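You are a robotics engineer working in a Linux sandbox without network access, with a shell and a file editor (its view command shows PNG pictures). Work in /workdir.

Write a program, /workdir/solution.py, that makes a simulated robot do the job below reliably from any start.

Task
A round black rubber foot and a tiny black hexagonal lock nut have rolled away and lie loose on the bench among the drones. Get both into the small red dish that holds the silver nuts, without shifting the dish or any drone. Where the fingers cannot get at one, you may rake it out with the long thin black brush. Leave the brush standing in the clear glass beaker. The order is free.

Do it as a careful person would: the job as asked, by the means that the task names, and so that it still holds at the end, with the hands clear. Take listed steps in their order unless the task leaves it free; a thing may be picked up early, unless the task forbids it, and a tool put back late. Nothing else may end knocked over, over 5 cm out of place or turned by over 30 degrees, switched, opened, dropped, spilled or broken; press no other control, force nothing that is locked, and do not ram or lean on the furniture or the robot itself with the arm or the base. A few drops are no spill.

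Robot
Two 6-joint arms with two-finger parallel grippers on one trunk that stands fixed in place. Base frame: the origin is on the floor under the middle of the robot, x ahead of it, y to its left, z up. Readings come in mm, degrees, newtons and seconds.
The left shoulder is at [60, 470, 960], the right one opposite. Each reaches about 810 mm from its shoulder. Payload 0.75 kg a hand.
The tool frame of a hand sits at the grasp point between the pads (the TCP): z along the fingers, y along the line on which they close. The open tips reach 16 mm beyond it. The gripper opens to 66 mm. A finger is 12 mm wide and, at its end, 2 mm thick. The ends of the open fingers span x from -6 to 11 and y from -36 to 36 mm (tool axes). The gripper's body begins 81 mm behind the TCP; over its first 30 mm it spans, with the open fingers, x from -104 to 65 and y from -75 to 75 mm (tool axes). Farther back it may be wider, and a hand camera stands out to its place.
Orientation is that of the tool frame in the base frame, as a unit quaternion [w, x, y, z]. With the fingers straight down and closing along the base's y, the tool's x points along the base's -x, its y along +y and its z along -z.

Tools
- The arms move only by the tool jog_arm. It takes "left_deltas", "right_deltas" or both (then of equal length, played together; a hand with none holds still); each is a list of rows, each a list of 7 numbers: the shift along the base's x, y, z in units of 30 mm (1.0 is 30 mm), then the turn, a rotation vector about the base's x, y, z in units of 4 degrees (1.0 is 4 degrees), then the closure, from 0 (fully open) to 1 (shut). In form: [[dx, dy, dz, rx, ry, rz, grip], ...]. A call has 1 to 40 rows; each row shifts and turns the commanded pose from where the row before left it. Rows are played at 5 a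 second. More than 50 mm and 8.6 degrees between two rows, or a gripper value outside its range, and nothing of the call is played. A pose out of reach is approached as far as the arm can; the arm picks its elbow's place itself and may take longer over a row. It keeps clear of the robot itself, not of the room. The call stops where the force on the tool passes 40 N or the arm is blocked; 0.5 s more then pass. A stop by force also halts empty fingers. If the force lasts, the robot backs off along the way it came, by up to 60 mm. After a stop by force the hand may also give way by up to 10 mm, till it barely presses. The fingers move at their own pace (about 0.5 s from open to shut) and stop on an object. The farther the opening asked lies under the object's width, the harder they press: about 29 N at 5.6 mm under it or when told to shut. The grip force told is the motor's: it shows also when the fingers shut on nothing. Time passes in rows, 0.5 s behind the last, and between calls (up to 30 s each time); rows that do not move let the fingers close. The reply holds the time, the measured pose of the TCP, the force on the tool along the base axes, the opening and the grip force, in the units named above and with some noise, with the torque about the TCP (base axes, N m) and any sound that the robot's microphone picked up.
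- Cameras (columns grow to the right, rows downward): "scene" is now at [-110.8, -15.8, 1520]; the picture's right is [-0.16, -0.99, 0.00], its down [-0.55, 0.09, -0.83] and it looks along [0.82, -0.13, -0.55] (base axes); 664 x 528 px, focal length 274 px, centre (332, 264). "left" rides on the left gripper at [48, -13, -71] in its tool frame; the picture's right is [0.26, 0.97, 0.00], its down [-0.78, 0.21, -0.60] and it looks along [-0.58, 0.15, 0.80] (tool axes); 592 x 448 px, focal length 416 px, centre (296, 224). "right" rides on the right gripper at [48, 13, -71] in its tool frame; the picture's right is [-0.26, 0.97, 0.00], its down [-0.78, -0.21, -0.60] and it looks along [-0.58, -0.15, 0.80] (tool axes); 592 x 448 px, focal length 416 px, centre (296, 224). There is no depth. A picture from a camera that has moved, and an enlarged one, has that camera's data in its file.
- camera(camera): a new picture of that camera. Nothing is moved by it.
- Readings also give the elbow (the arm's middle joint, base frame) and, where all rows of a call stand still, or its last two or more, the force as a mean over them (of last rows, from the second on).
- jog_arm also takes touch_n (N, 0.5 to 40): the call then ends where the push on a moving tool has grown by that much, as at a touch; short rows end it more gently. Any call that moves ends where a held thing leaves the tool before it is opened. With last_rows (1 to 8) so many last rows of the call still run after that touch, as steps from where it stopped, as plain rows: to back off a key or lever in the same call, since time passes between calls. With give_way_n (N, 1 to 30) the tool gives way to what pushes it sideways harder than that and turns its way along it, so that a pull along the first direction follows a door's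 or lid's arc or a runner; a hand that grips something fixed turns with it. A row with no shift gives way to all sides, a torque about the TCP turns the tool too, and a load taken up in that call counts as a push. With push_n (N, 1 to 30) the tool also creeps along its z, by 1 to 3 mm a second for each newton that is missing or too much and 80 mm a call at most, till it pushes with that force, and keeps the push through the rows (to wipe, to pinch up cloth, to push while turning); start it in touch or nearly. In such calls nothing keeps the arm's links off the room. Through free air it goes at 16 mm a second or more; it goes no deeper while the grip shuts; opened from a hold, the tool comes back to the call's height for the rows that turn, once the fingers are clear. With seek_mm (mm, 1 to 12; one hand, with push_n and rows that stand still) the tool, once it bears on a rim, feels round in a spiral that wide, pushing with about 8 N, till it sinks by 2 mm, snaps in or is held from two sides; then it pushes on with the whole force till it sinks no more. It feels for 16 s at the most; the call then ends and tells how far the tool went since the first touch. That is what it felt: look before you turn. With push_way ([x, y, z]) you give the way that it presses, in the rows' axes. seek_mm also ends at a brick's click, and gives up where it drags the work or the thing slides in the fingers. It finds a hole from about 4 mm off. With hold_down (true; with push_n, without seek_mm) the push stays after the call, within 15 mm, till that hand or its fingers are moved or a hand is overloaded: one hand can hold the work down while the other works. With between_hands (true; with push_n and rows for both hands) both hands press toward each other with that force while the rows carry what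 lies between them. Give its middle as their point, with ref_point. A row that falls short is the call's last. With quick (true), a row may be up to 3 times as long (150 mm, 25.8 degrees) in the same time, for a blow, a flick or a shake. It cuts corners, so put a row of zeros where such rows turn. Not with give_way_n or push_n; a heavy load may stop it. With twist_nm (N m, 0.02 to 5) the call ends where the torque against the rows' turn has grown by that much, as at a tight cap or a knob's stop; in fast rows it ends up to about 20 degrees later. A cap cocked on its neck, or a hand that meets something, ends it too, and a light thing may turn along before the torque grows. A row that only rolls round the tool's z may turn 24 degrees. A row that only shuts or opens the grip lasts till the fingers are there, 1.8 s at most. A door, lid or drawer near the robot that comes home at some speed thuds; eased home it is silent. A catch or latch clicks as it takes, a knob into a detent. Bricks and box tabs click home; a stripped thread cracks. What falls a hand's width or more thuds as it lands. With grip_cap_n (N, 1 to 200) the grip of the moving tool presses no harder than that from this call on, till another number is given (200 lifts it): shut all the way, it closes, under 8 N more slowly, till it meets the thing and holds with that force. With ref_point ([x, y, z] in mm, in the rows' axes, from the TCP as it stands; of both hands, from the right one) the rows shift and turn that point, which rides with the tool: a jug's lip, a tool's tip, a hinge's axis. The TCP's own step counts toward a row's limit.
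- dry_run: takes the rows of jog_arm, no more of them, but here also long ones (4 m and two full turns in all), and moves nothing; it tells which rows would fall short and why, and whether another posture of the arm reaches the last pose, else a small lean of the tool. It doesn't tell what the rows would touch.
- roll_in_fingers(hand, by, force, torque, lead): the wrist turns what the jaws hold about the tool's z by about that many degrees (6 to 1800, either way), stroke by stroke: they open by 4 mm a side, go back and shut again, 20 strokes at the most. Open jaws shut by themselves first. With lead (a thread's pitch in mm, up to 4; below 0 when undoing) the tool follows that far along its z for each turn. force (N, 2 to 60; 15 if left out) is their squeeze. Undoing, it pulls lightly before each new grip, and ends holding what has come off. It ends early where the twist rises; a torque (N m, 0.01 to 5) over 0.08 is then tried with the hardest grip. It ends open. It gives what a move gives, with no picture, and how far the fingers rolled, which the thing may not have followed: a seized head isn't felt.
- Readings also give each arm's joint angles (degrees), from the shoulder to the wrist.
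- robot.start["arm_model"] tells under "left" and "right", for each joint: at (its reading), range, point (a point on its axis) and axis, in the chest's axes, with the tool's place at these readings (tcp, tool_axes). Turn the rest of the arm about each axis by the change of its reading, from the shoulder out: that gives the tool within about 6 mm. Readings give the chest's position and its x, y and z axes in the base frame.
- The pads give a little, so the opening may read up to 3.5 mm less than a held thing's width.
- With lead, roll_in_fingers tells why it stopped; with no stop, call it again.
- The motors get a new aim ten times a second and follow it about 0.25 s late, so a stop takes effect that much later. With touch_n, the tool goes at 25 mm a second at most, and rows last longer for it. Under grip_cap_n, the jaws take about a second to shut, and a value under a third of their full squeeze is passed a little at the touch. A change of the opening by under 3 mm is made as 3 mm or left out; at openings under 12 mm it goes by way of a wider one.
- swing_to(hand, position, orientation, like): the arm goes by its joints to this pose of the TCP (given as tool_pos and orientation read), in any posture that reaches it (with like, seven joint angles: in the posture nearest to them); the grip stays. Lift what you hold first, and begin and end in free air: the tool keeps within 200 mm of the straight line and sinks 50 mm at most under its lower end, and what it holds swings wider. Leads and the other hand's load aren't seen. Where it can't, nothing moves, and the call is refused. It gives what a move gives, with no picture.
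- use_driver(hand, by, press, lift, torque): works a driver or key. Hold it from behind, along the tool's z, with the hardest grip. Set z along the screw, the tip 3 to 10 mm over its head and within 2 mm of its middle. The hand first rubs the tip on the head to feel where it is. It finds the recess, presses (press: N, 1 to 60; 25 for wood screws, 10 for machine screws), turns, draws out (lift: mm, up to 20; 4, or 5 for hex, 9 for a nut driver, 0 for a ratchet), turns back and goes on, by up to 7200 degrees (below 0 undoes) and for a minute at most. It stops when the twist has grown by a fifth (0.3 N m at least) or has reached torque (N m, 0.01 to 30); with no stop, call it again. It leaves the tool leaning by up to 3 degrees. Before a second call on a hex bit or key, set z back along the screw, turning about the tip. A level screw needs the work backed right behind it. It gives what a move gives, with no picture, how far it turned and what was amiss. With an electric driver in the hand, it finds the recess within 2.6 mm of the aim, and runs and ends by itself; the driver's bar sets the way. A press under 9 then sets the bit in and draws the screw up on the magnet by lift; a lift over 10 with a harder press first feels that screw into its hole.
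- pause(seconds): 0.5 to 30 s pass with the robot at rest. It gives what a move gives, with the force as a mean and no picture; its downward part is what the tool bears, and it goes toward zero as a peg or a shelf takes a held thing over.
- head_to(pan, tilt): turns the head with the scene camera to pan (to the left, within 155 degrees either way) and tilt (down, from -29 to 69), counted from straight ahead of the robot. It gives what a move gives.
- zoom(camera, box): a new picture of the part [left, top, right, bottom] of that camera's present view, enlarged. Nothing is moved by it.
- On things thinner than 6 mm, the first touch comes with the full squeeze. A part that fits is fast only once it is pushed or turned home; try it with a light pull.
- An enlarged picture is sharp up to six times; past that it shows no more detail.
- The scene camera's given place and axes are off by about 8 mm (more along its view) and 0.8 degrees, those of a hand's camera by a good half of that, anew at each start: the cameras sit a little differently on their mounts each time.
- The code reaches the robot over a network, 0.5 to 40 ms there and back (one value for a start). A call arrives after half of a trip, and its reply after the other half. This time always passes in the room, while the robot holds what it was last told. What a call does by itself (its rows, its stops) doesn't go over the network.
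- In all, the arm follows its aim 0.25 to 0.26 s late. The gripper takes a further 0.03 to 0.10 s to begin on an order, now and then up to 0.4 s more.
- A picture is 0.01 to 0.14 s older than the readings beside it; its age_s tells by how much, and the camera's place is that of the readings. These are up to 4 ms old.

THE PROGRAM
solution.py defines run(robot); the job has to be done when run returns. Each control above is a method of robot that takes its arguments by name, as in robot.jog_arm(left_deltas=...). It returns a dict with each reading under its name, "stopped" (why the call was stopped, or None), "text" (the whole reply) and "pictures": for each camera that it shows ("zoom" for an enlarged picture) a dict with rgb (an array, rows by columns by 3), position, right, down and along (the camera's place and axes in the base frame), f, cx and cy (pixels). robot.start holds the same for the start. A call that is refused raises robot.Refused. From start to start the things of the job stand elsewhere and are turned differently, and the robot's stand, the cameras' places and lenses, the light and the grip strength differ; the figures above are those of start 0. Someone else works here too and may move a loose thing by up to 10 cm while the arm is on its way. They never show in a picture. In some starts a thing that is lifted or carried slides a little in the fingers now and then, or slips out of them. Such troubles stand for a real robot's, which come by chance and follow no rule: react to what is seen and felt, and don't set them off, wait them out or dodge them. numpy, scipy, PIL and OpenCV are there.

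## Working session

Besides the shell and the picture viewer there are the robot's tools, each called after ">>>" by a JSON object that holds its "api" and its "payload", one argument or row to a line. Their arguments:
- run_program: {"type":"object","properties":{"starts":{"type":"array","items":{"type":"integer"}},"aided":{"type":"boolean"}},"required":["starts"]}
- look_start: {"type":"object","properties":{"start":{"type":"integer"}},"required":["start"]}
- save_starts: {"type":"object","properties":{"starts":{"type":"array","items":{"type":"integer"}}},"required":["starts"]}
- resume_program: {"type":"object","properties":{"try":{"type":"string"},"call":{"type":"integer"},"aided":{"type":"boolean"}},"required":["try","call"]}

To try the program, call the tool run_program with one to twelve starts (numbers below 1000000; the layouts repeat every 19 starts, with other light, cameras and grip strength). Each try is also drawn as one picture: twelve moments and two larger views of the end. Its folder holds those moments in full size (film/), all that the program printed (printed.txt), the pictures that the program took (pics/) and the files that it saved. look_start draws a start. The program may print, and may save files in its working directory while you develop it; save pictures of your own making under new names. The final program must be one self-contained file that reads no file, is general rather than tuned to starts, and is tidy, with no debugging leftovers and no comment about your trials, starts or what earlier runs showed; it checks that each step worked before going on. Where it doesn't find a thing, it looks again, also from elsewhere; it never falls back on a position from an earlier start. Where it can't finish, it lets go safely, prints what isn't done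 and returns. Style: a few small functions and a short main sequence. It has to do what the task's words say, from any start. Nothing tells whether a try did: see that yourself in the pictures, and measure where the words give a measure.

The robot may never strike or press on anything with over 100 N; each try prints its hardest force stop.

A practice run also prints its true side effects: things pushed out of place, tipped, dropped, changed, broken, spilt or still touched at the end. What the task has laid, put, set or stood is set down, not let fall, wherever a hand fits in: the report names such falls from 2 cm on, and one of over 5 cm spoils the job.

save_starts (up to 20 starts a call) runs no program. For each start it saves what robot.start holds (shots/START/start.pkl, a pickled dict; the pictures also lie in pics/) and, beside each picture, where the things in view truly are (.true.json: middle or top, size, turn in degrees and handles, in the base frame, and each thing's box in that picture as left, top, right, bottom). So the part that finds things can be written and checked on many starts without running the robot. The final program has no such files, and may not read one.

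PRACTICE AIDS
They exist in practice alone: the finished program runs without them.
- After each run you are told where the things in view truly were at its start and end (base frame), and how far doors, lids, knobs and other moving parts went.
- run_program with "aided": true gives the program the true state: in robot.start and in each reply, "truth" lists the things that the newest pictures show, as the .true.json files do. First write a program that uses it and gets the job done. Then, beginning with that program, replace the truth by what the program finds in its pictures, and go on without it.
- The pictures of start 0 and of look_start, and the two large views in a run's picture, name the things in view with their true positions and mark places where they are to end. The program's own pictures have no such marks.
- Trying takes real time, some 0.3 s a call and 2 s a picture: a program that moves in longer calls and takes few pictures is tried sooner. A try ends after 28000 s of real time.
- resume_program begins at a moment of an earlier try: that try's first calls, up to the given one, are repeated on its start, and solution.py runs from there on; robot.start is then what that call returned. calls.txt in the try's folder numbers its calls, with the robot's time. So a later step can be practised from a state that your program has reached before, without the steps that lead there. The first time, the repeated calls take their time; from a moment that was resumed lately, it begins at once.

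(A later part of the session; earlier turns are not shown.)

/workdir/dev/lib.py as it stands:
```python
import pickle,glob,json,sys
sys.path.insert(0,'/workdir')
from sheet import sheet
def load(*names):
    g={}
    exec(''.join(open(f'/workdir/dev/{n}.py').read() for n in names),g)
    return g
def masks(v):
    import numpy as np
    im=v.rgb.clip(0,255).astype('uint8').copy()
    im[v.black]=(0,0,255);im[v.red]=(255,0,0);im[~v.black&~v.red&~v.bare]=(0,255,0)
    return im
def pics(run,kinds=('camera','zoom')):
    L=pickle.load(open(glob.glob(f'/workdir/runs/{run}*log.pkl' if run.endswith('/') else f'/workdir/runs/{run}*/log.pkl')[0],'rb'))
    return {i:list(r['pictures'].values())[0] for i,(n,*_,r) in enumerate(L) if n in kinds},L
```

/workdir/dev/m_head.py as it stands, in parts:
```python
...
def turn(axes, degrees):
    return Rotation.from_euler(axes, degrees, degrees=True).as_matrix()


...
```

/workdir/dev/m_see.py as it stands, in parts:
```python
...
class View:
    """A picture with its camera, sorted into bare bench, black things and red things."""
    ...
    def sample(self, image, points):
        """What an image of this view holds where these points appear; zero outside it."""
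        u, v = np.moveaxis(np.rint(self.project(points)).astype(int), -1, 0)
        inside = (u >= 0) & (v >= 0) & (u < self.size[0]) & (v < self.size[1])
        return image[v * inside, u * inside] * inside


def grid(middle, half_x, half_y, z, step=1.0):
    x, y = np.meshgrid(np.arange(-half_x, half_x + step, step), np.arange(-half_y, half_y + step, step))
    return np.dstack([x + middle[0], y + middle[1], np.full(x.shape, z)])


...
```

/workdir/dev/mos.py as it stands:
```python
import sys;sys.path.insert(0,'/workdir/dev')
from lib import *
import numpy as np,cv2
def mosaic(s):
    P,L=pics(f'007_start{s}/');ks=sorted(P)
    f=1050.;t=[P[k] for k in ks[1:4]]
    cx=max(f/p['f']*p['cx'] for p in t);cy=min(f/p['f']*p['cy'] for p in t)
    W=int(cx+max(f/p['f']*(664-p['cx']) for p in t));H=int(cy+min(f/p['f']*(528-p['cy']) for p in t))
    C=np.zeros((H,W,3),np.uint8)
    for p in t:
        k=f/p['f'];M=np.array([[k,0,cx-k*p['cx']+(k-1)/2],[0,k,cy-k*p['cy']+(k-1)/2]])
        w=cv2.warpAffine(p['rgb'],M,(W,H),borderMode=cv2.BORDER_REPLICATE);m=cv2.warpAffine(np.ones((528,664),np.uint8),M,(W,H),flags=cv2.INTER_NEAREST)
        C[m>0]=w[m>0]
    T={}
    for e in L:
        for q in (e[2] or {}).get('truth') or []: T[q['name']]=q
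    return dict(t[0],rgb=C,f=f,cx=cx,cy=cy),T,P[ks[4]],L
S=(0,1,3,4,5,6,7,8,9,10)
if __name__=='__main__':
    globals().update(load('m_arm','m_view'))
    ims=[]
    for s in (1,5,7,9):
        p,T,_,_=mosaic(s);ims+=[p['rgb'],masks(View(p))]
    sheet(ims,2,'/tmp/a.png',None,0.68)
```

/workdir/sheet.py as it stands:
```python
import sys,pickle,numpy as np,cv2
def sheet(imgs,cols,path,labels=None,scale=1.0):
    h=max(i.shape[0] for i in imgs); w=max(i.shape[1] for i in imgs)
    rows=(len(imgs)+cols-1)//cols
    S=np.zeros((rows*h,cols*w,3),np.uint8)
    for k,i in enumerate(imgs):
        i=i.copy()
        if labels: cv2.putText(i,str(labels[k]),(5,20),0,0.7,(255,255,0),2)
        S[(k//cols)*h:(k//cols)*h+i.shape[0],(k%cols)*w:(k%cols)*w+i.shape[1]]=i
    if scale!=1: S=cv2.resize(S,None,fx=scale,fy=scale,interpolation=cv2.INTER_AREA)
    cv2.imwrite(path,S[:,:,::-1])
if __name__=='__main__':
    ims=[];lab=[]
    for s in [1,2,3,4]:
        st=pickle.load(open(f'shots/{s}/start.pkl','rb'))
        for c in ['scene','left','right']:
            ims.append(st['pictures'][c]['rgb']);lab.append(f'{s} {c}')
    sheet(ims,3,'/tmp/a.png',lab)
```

View /tmp/a.png

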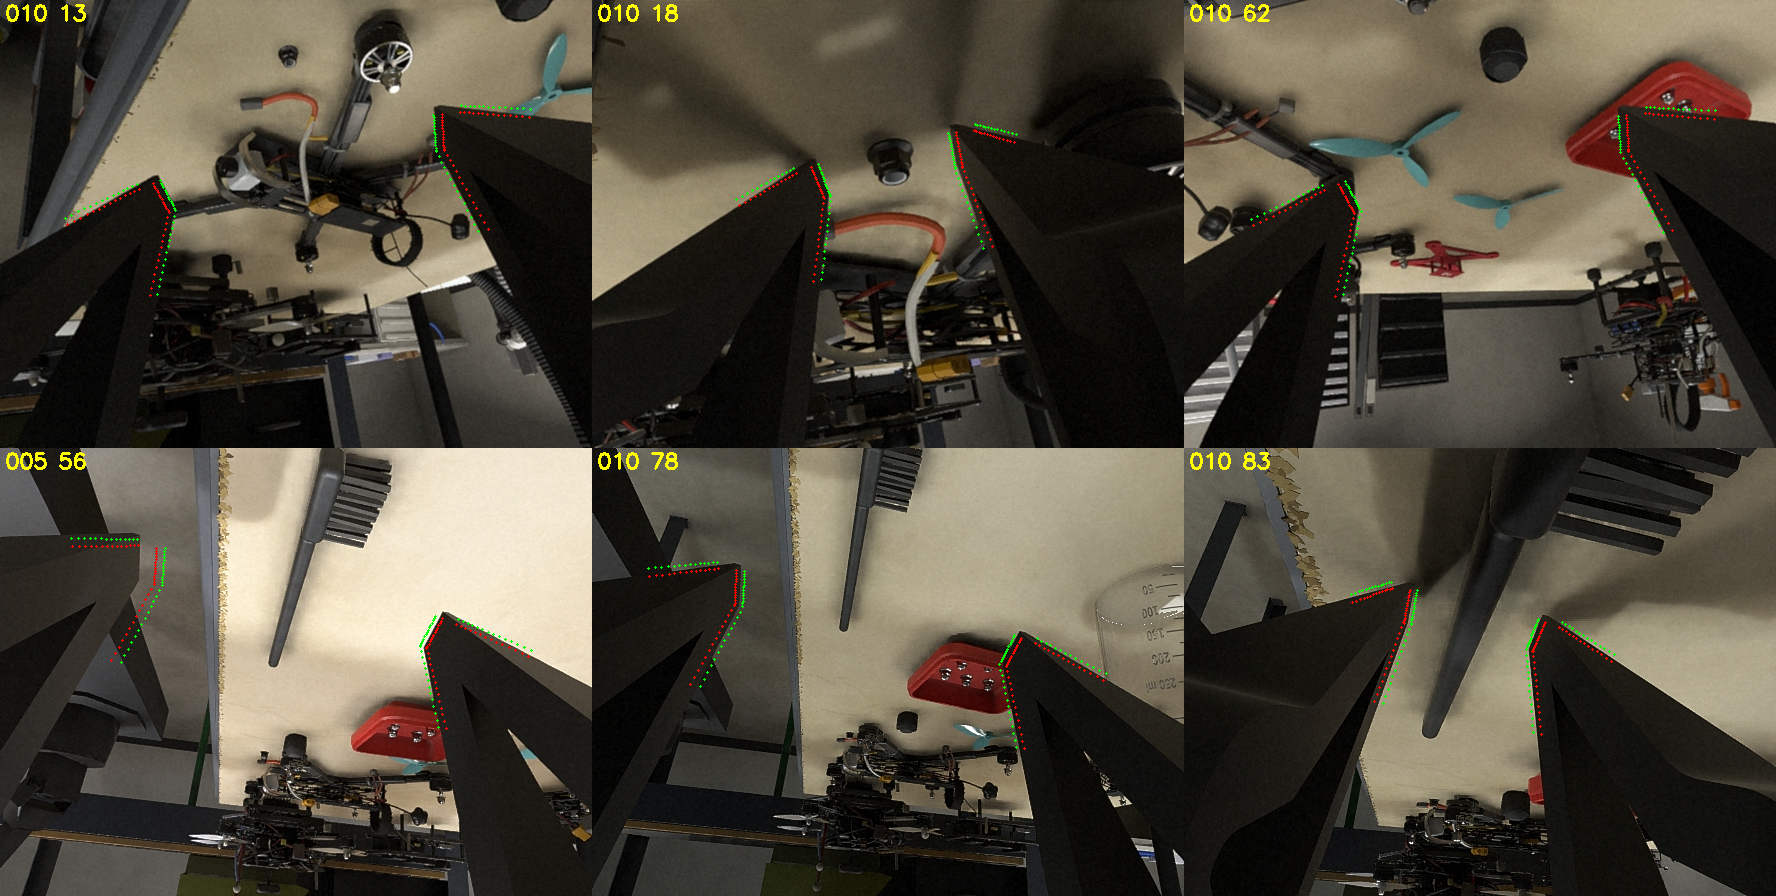

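```bash
cd /workdir; cat > /tmp/t1.py <<'E'
import sys;sys.path.insert(0,'/workdir/dev')
from lib import *
globals().update(load('m_head','m_see'))
np.set_printoptions(suppress=True,precision=2,linewidth=200)
def match_edges(view, inner, outer, shifts):
    light = np.log(view.rgb[..., 1])
    steps = view.sample(light, outer + shifts[..., None, :]) - view.sample(light, inner + shifts[..., None, :])
    score = cv2.GaussianBlur(np.clip(steps, -0.5, 0.5).mean(axis=2) * 2, (0, 0), 1.2)
    return shifts.reshape(-1, 3)[score.argmax()], score.max()
def finger_edges(opening,s):
    up=np.linspace(0,1,14)[:,None]
    inner=[];outer=[]
    for a,d,n in (([7,4.9,16],[7,4,-22],[0.4,0.4,0.6]),([7,0,16],[-8.8,0,0],[0,-0.8,0.3]),([-1.8,0,16],[-6.6,1.8,-22],[0,-0.9,0])):
        p=(np.array(a)+[0,opening/2,0]+up*d)
        inner.append((p-n)*[1,s,1]);outer.append((p+n)*[1,s,1])
    return np.vstack(inner),np.vstack(outer)
import time
for run in ('010','005','004_start0/','004_start2/'):
    P,L=pics(run)
    last=L[0][2]
    for i,(n,kw,r) in enumerate(L):
        if r and 'clock' in r and 'left_tool_pos' in r: last=r
        if n=='camera' and kw['camera']!='scene':
            side=kw['camera'];v=View(P[i]);pos=np.array(last[side+'_tool_pos']);rot=Rotation.from_quat(last[side+'_orientation'],scalar_first=True).as_matrix();o=last[side+'_opening']
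            if o<20: continue
            res=[]
            for s in (-1,1):
                inner,outer=finger_edges(o,s)
                sh=grid([0,0],9,9,0,0.3)@turn('y',-27).T@rot.T
                d,sc=match_edges(v,pos+inner@rot.T,pos+outer@rot.T,sh)
                res.append(((-d@rot)[:2],round(float(sc),2)))
            print(run,i,side,round(o),*res[0],*res[1],(res[0][0]+res[1][0])/2)
E
python /tmp/t1.py
```

```text
010 13 right 66 [ 0.8 -1.8] 0.67 [ 0.53 -0.  ] 0.9 [ 0.67 -0.9 ]
010 15 right 31 [ 0.53 -1.2 ] 0.93 [ 0.27 -0.6 ] 0.87 [ 0.4 -0.9]
010 18 right 32 [ 0.53 -1.2 ] 0.83 [ 0.53 -0.6 ] 0.95 [ 0.53 -0.9 ]
010 30 right 66 [ 0.8 -0. ] 0.87 [0.53 0.9 ] 0.84 [0.67 0.45]
010 32 right 31 [-0. -0.] 0.78 [ 0.53 -0.3 ] 0.7 [ 0.27 -0.15]
010 35 right 31 [0.27 0.3 ] 0.78 [-0.   1.2] 0.69 [0.13 0.75]
010 46 right 66 [ 0.27 -0.9 ] 0.66 [ 8.02 -5.4 ] 0.46 [ 4.14 -3.15]
010 48 right 45 [ 0.27 -0.  ] 0.86 [-0.   0.9] 0.79 [0.13 0.45]
010 51 right 45 [ 0.27 -0.  ] 0.98 [0.27 1.2 ] 0.95 [0.27 0.6 ]
010 62 right 66 [ 0.27 -1.2 ] 0.68 [ 8.02 -2.1 ] 0.43 [ 4.14 -1.65]
010 64 right 45 [-0. -0.] 0.88 [-0.   1.5] 0.8 [-0.    0.75]
010 67 right 45 [ 0.27 -0.  ] 0.97 [0.27 0.9 ] 0.95 [0.27 0.45]
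010 78 left 66 [2.41 1.2 ] 0.74 [2.14 1.5 ] 0.73 [2.27 1.35]
010 80 left 29 [2.67 0.9 ] 0.98 [2.41 1.2 ] 0.99 [2.54 1.05]
010 83 left 31 [2.67 1.5 ] 0.97 [2.41 1.5 ] 0.99 [2.54 1.5 ]
010 94 left 66 [2.67 1.2 ] 0.73 [2.41 1.2 ] 0.69 [2.54 1.2 ]
010 96 left 29 [2.67 1.2 ] 0.98 [2.41 1.5 ] 0.99 [2.54 1.35]
010 99 left 30 [2.67 1.2 ] 0.95 [2.41 0.9 ] 0.98 [2.54 1.05]
005 8 right 66 [ 3.47 -0.  ] 0.95 [2.94 2.4 ] 0.92 [3.21 1.2 ]
005 10 right 66 [ 2.94 -0.3 ] 0.76 [2.94 2.7 ] 0.98 [2.94 1.2 ]
005 13 right 66 [ 2.94 -0.  ] 0.9 [2.67 2.7 ] 0.98 [2.81 1.35]
005 16 right 66 [3.21 0.3 ] 0.7 [3.21 2.7 ] 0.97 [3.21 1.5 ]
005 19 right 66 [ 3.21 -0.  ] 0.89 [2.67 2.4 ] 0.99 [2.94 1.2 ]
005 22 right 66 [ 3.21 -0.3 ] 0.81 [2.94 2.1 ] 0.99 [3.07 0.9 ]
005 24 right 66 [ 3.21 -0.  ] 0.73 [2.67 2.7 ] 0.98 [2.94 1.35]
005 27 right 66 [ 2.94 -0.6 ] 0.66 [2.94 1.8 ] 0.99 [2.94 0.6 ]
005 30 right 66 [5.61 9.  ] 0.54 [2.94 2.4 ] 0.99 [4.28 5.7 ]
005 33 right 66 [3.21 0.6 ] 0.91 [2.67 2.4 ] 0.98 [2.94 1.5 ]
005 36 right 66 [3.21 0.3 ] 0.94 [2.67 2.4 ] 0.98 [2.94 1.35]
005 38 right 66 [ 3.21 -0.  ] 0.97 [2.67 2.4 ] 0.99 [2.94 1.2 ]
005 41 right 66 [4.01 3.3 ] 0.85 [3.47 3.9 ] 0.82 [3.74 3.6 ]
005 46 left 66 [-2.14  4.8 ] 0.97 [-1.87  0.3 ] 0.98 [-2.    2.55]
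005 48 left 66 [-2.67  4.8 ] 0.97 [-2.67 -0.  ] 0.96 [-2.67  2.4 ]
005 51 left 66 [-3.21  4.8 ] 0.9 [-2.67 -0.  ] 0.97 [-2.94  2.4 ]
005 54 left 66 [-1.6  4.8] 0.51 [-1.6  0.3] 0.97 [-1.6   2.55]
005 56 left 66 [-3.47  4.5 ] 0.37 [-1.87 -0.  ] 0.87 [-2.67  2.25]
004_start0/ 10 right 66 [ 1.07 -0.3 ] 0.98 [0.8 0.9] 0.98 [0.94 0.3 ]
004_start0/ 15 right 66 [ 1.87 -0.3 ] 0.67 [1.07 0.9 ] 0.98 [1.47 0.3 ]
004_start0/ 19 right 66 [ 0.27 -0.6 ] 0.79 [0.53 0.9 ] 0.98 [0.4  0.15]
004_start0/ 24 right 66 [ 0.8 -0. ] 0.91 [0.53 1.2 ] 0.98 [0.67 0.6 ]
004_start0/ 37 right 66 [ 0.27 -0.  ] 0.82 [0.27 0.9 ] 0.9 [0.27 0.45]
004_start0/ 40 right 66 [0.8 0.6] 0.69 [0.27 1.5 ] 0.98 [0.53 1.05]
004_start0/ 44 right 66 [ 1.34 -0.9 ] 0.86 [0.8 0.3] 0.98 [ 1.07 -0.3 ]
004_start0/ 48 right 66 [ 0.27 -0.3 ] 0.75 [ 8.02 -5.4 ] 0.49 [ 4.14 -2.85]
004_start0/ 53 right 66 [ 0.8 -0. ] 0.97 [0.53 1.2 ] 0.82 [0.67 0.6 ]
004_start0/ 58 right 66 [ 1.07 -2.1 ] 0.87 [ 1.07 -0.3 ] 0.98 [ 1.07 -1.2 ]
004_start0/ 63 right 66 [-0.27  0.3 ] 0.96 [-0.27  0.6 ] 0.98 [-0.27  0.45]
004_start0/ 67 right 66 [ 0.27 -0.3 ] 0.93 [-0.   0.9] 0.98 [0.13 0.3 ]
004_start0/ 71 right 66 [ 0.27 -0.3 ] 0.96 [-0.   0.9] 0.96 [0.13 0.3 ]
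004_start0/ 76 right 66 [ 0.53 -0.  ] 0.96 [0.53 1.2 ] 0.98 [0.53 0.6 ]
004_start0/ 106 left 66 [2.41 1.2 ] 0.71 [2.41 1.2 ] 0.77 [2.41 1.2 ]
004_start0/ 111 left 66 [2.67 1.2 ] 0.82 [-8.29  4.2 ] 0.48 [-2.81  2.7 ]
004_start0/ 115 left 66 [2.41 1.2 ] 0.94 [2.41 1.2 ] 0.73 [2.41 1.2 ]
004_start0/ 120 left 66 [2.67 1.2 ] 0.97 [2.14 1.8 ] 0.91 [2.41 1.5 ]
004_start2/ 10 right 66 [ 2.94 -0.3 ] 0.97 [2.67 2.1 ] 0.95 [2.81 0.9 ]
004_start2/ 15 right 66 [ 3.21 -0.3 ] 0.82 [2.94 2.1 ] 0.98 [3.07 0.9 ]
004_start2/ 18 right 66 [ 3.47 -0.  ] 0.83 [2.94 2.4 ] 0.98 [3.21 1.2 ]
004_start2/ 23 right 66 [ 3.47 -0.3 ] 0.87 [2.94 2.4 ] 0.98 [3.21 1.05]
004_start2/ 35 right 66 [ 3.21 -0.  ] 0.84 [2.67 2.4 ] 0.9 [2.94 1.2 ]
004_start2/ 37 right 66 [3.21 0.3 ] 0.65 [2.67 2.4 ] 0.98 [2.94 1.35]
004_start2/ 42 right 66 [3.47 1.8 ] 0.83 [2.41 3.6 ] 0.98 [2.94 2.7 ]
004_start2/ 47 right 66 [5.61 9.  ] 0.55 [2.94 2.1 ] 0.99 [4.28 5.55]
004_start2/ 52 right 66 [ 2.94 -0.3 ] 0.47 [2.67 2.4 ] 0.98 [2.81 1.05]
004_start2/ 57 right 66 [3.47 1.8 ] 0.97 [2.67 4.2 ] 0.46 [3.07 3.  ]
004_start2/ 62 right 66 [ 4.28 -0.6 ] 0.97 [4.01 2.1 ] 0.98 [4.14 0.75]
004_start2/ 65 right 66 [ 2.94 -0.3 ] 0.82 [2.94 1.8 ] 0.98 [2.94 0.75]
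004_start2/ 70 right 66 [ 2.94 -0.3 ] 0.85 [2.67 2.1 ] 0.97 [2.81 0.9 ]
004_start2/ 73 right 66 [ 3.21 -0.  ] 0.96 [2.67 2.4 ] 0.99 [2.94 1.2 ]
004_start2/ 98 left 66 [-1.6  9. ] 0.37 [-0.53 -9.3 ] 0.48 [-1.07 -0.15]
004_start2/ 103 left 66 [-1.6  4.5] 0.41 [-5.35  4.5 ] 0.49 [-3.47  4.5 ]
004_start2/ 107 left 66 [-6.42  4.8 ] 0.38 [-2.14 -0.  ] 0.88 [-4.28  2.4 ]
004_start2/ 110 left 66 [-5.88  4.8 ] 0.42 [-2.14 -0.  ] 0.97 [-4.01  2.4 ]
```

```bash
cd /workdir; ls shots | tr '\n' ' '; ls shots/0 shots/0/pics; python - <<'E'
import sys;sys.path.insert(0,'/workdir/dev')
from mos import *
p,T,_,L=mosaic(0)
for n,t in T.items(): print(n,{k:t[k] for k in t if k not in('name','box','boxes')})
E
```

```text
0 1 10 11 12 13 14 15 16 17 18 19 2 20 21 22 23 24 25 26 27 28 29 3 30 31 32 33 34 35 36 37 38 4 5 6 7 8 9 shots/0:
pics
start.pkl

shots/0/pics:
000_left.json
000_left.png
000_left.true.json
000_right.json
000_right.png
000_right.true.json
000_scene.json
000_scene.png
000_scene.true.json
rubber foot {'centre': [480.0, -165.0, 911.0], 'size': [25.0, 25.0, 23.0], 'yaw': -97.0, 'tilt': 0, 'foot_top_z': [900.0, 923.0]}
nut dish {'centre': [513.0, -24.0, 911.0], 'size': [102.0, 92.0, 22.0], 'yaw': 171.0, 'tilt': 0, 'foot_top_z': [900.0, 922.0]}
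lock nut {'centre': [410.0, -263.0, 904.0], 'size': [11.0, 10.0, 8.0], 'yaw': -70.0, 'tilt': 0, 'foot_top_z': [900.0, 908.0]}
flux brush {'centre': [397.0, 102.0, 906.0], 'size': [164.0, 14.0, 26.0], 'yaw': -90.0, 'tilt': 90, 'foot_top_z': [898.0, 914.0], 'handles': [[388.0, 75.0, 906.0]]}
lab beaker {'centre': [582.0, 111.0, 947.0], 'size': [75.0, 71.0, 95.0], 'yaw': -136.0, 'tilt': 0, 'foot_top_z': [900.0, 995.0]}
propeller nut {'centre': [441.0, -225.0, 938.0], 'size': [11.0, 10.0, 8.0], 'yaw': -90.0, 'tilt': 0, 'foot_top_z': [934.0, 941.0]}
long-range drone motor {'centre': [441.0, -225.0, 920.0], 'moves': 'turns', 'axis': [0.0, 0.0, 1.0], 'pivot': [441.0, -225.0, 910.0], 'now': 0.0, 'shut_open': [0.0, 360.0]}
spare nut {'centre': [533.0, -43.0, 906.0], 'size': [11.0, 10.0, 8.0], 'yaw': -174.0, 'tilt': 0, 'foot_top_z': [902.0, 910.0]}
screw-on propeller {'centre': [360.0, -770.0, 1000.0], 'size': [112.0, 110.0, 8.0], 'yaw': -90.0, 'tilt': 0, 'foot_top_z': [996.0, 1004.0]}
cargo drone motor {'centre': [591.0, -493.0, 987.0], 'moves': 'turns', 'axis': [0.0, 0.0, 1.0], 'pivot': [591.0, -493.0, 976.0], 'now': -0.0, 'shut_open': [0.0, 360.0]}
long-range drone {'centre': [535.0, -355.0, 945.0], 'size': [279.0, 269.0, 89.0], 'yaw': -94.0, 'tilt': 0, 'foot_top_z': [900.0, 989.0]}
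cargo drone tracking ball {'centre': [412.0, -559.0, 1109.0], 'size': [16.0, 15.0, 15.0], 'yaw': 178.0, 'tilt': 0, 'foot_top_z': [1101.0, 1116.0]}
cargo drone {'centre': [489.0, -628.0, 1000.0], 'size': [258.0, 306.0, 201.0], 'yaw': 178.0, 'tilt': 0, 'foot_top_z': [900.0, 1101.0]}
```

```bash
cd /workdir; python - <<'E'
import sys;sys.path.insert(0,'/workdir/dev')
from mos import *
ims=[mosaic(s)[0]['rgb'] for s in (0,5)]
sheet(ims,1,'/tmp/a.png',None,0.8)
E
```

```text
(no output)
```

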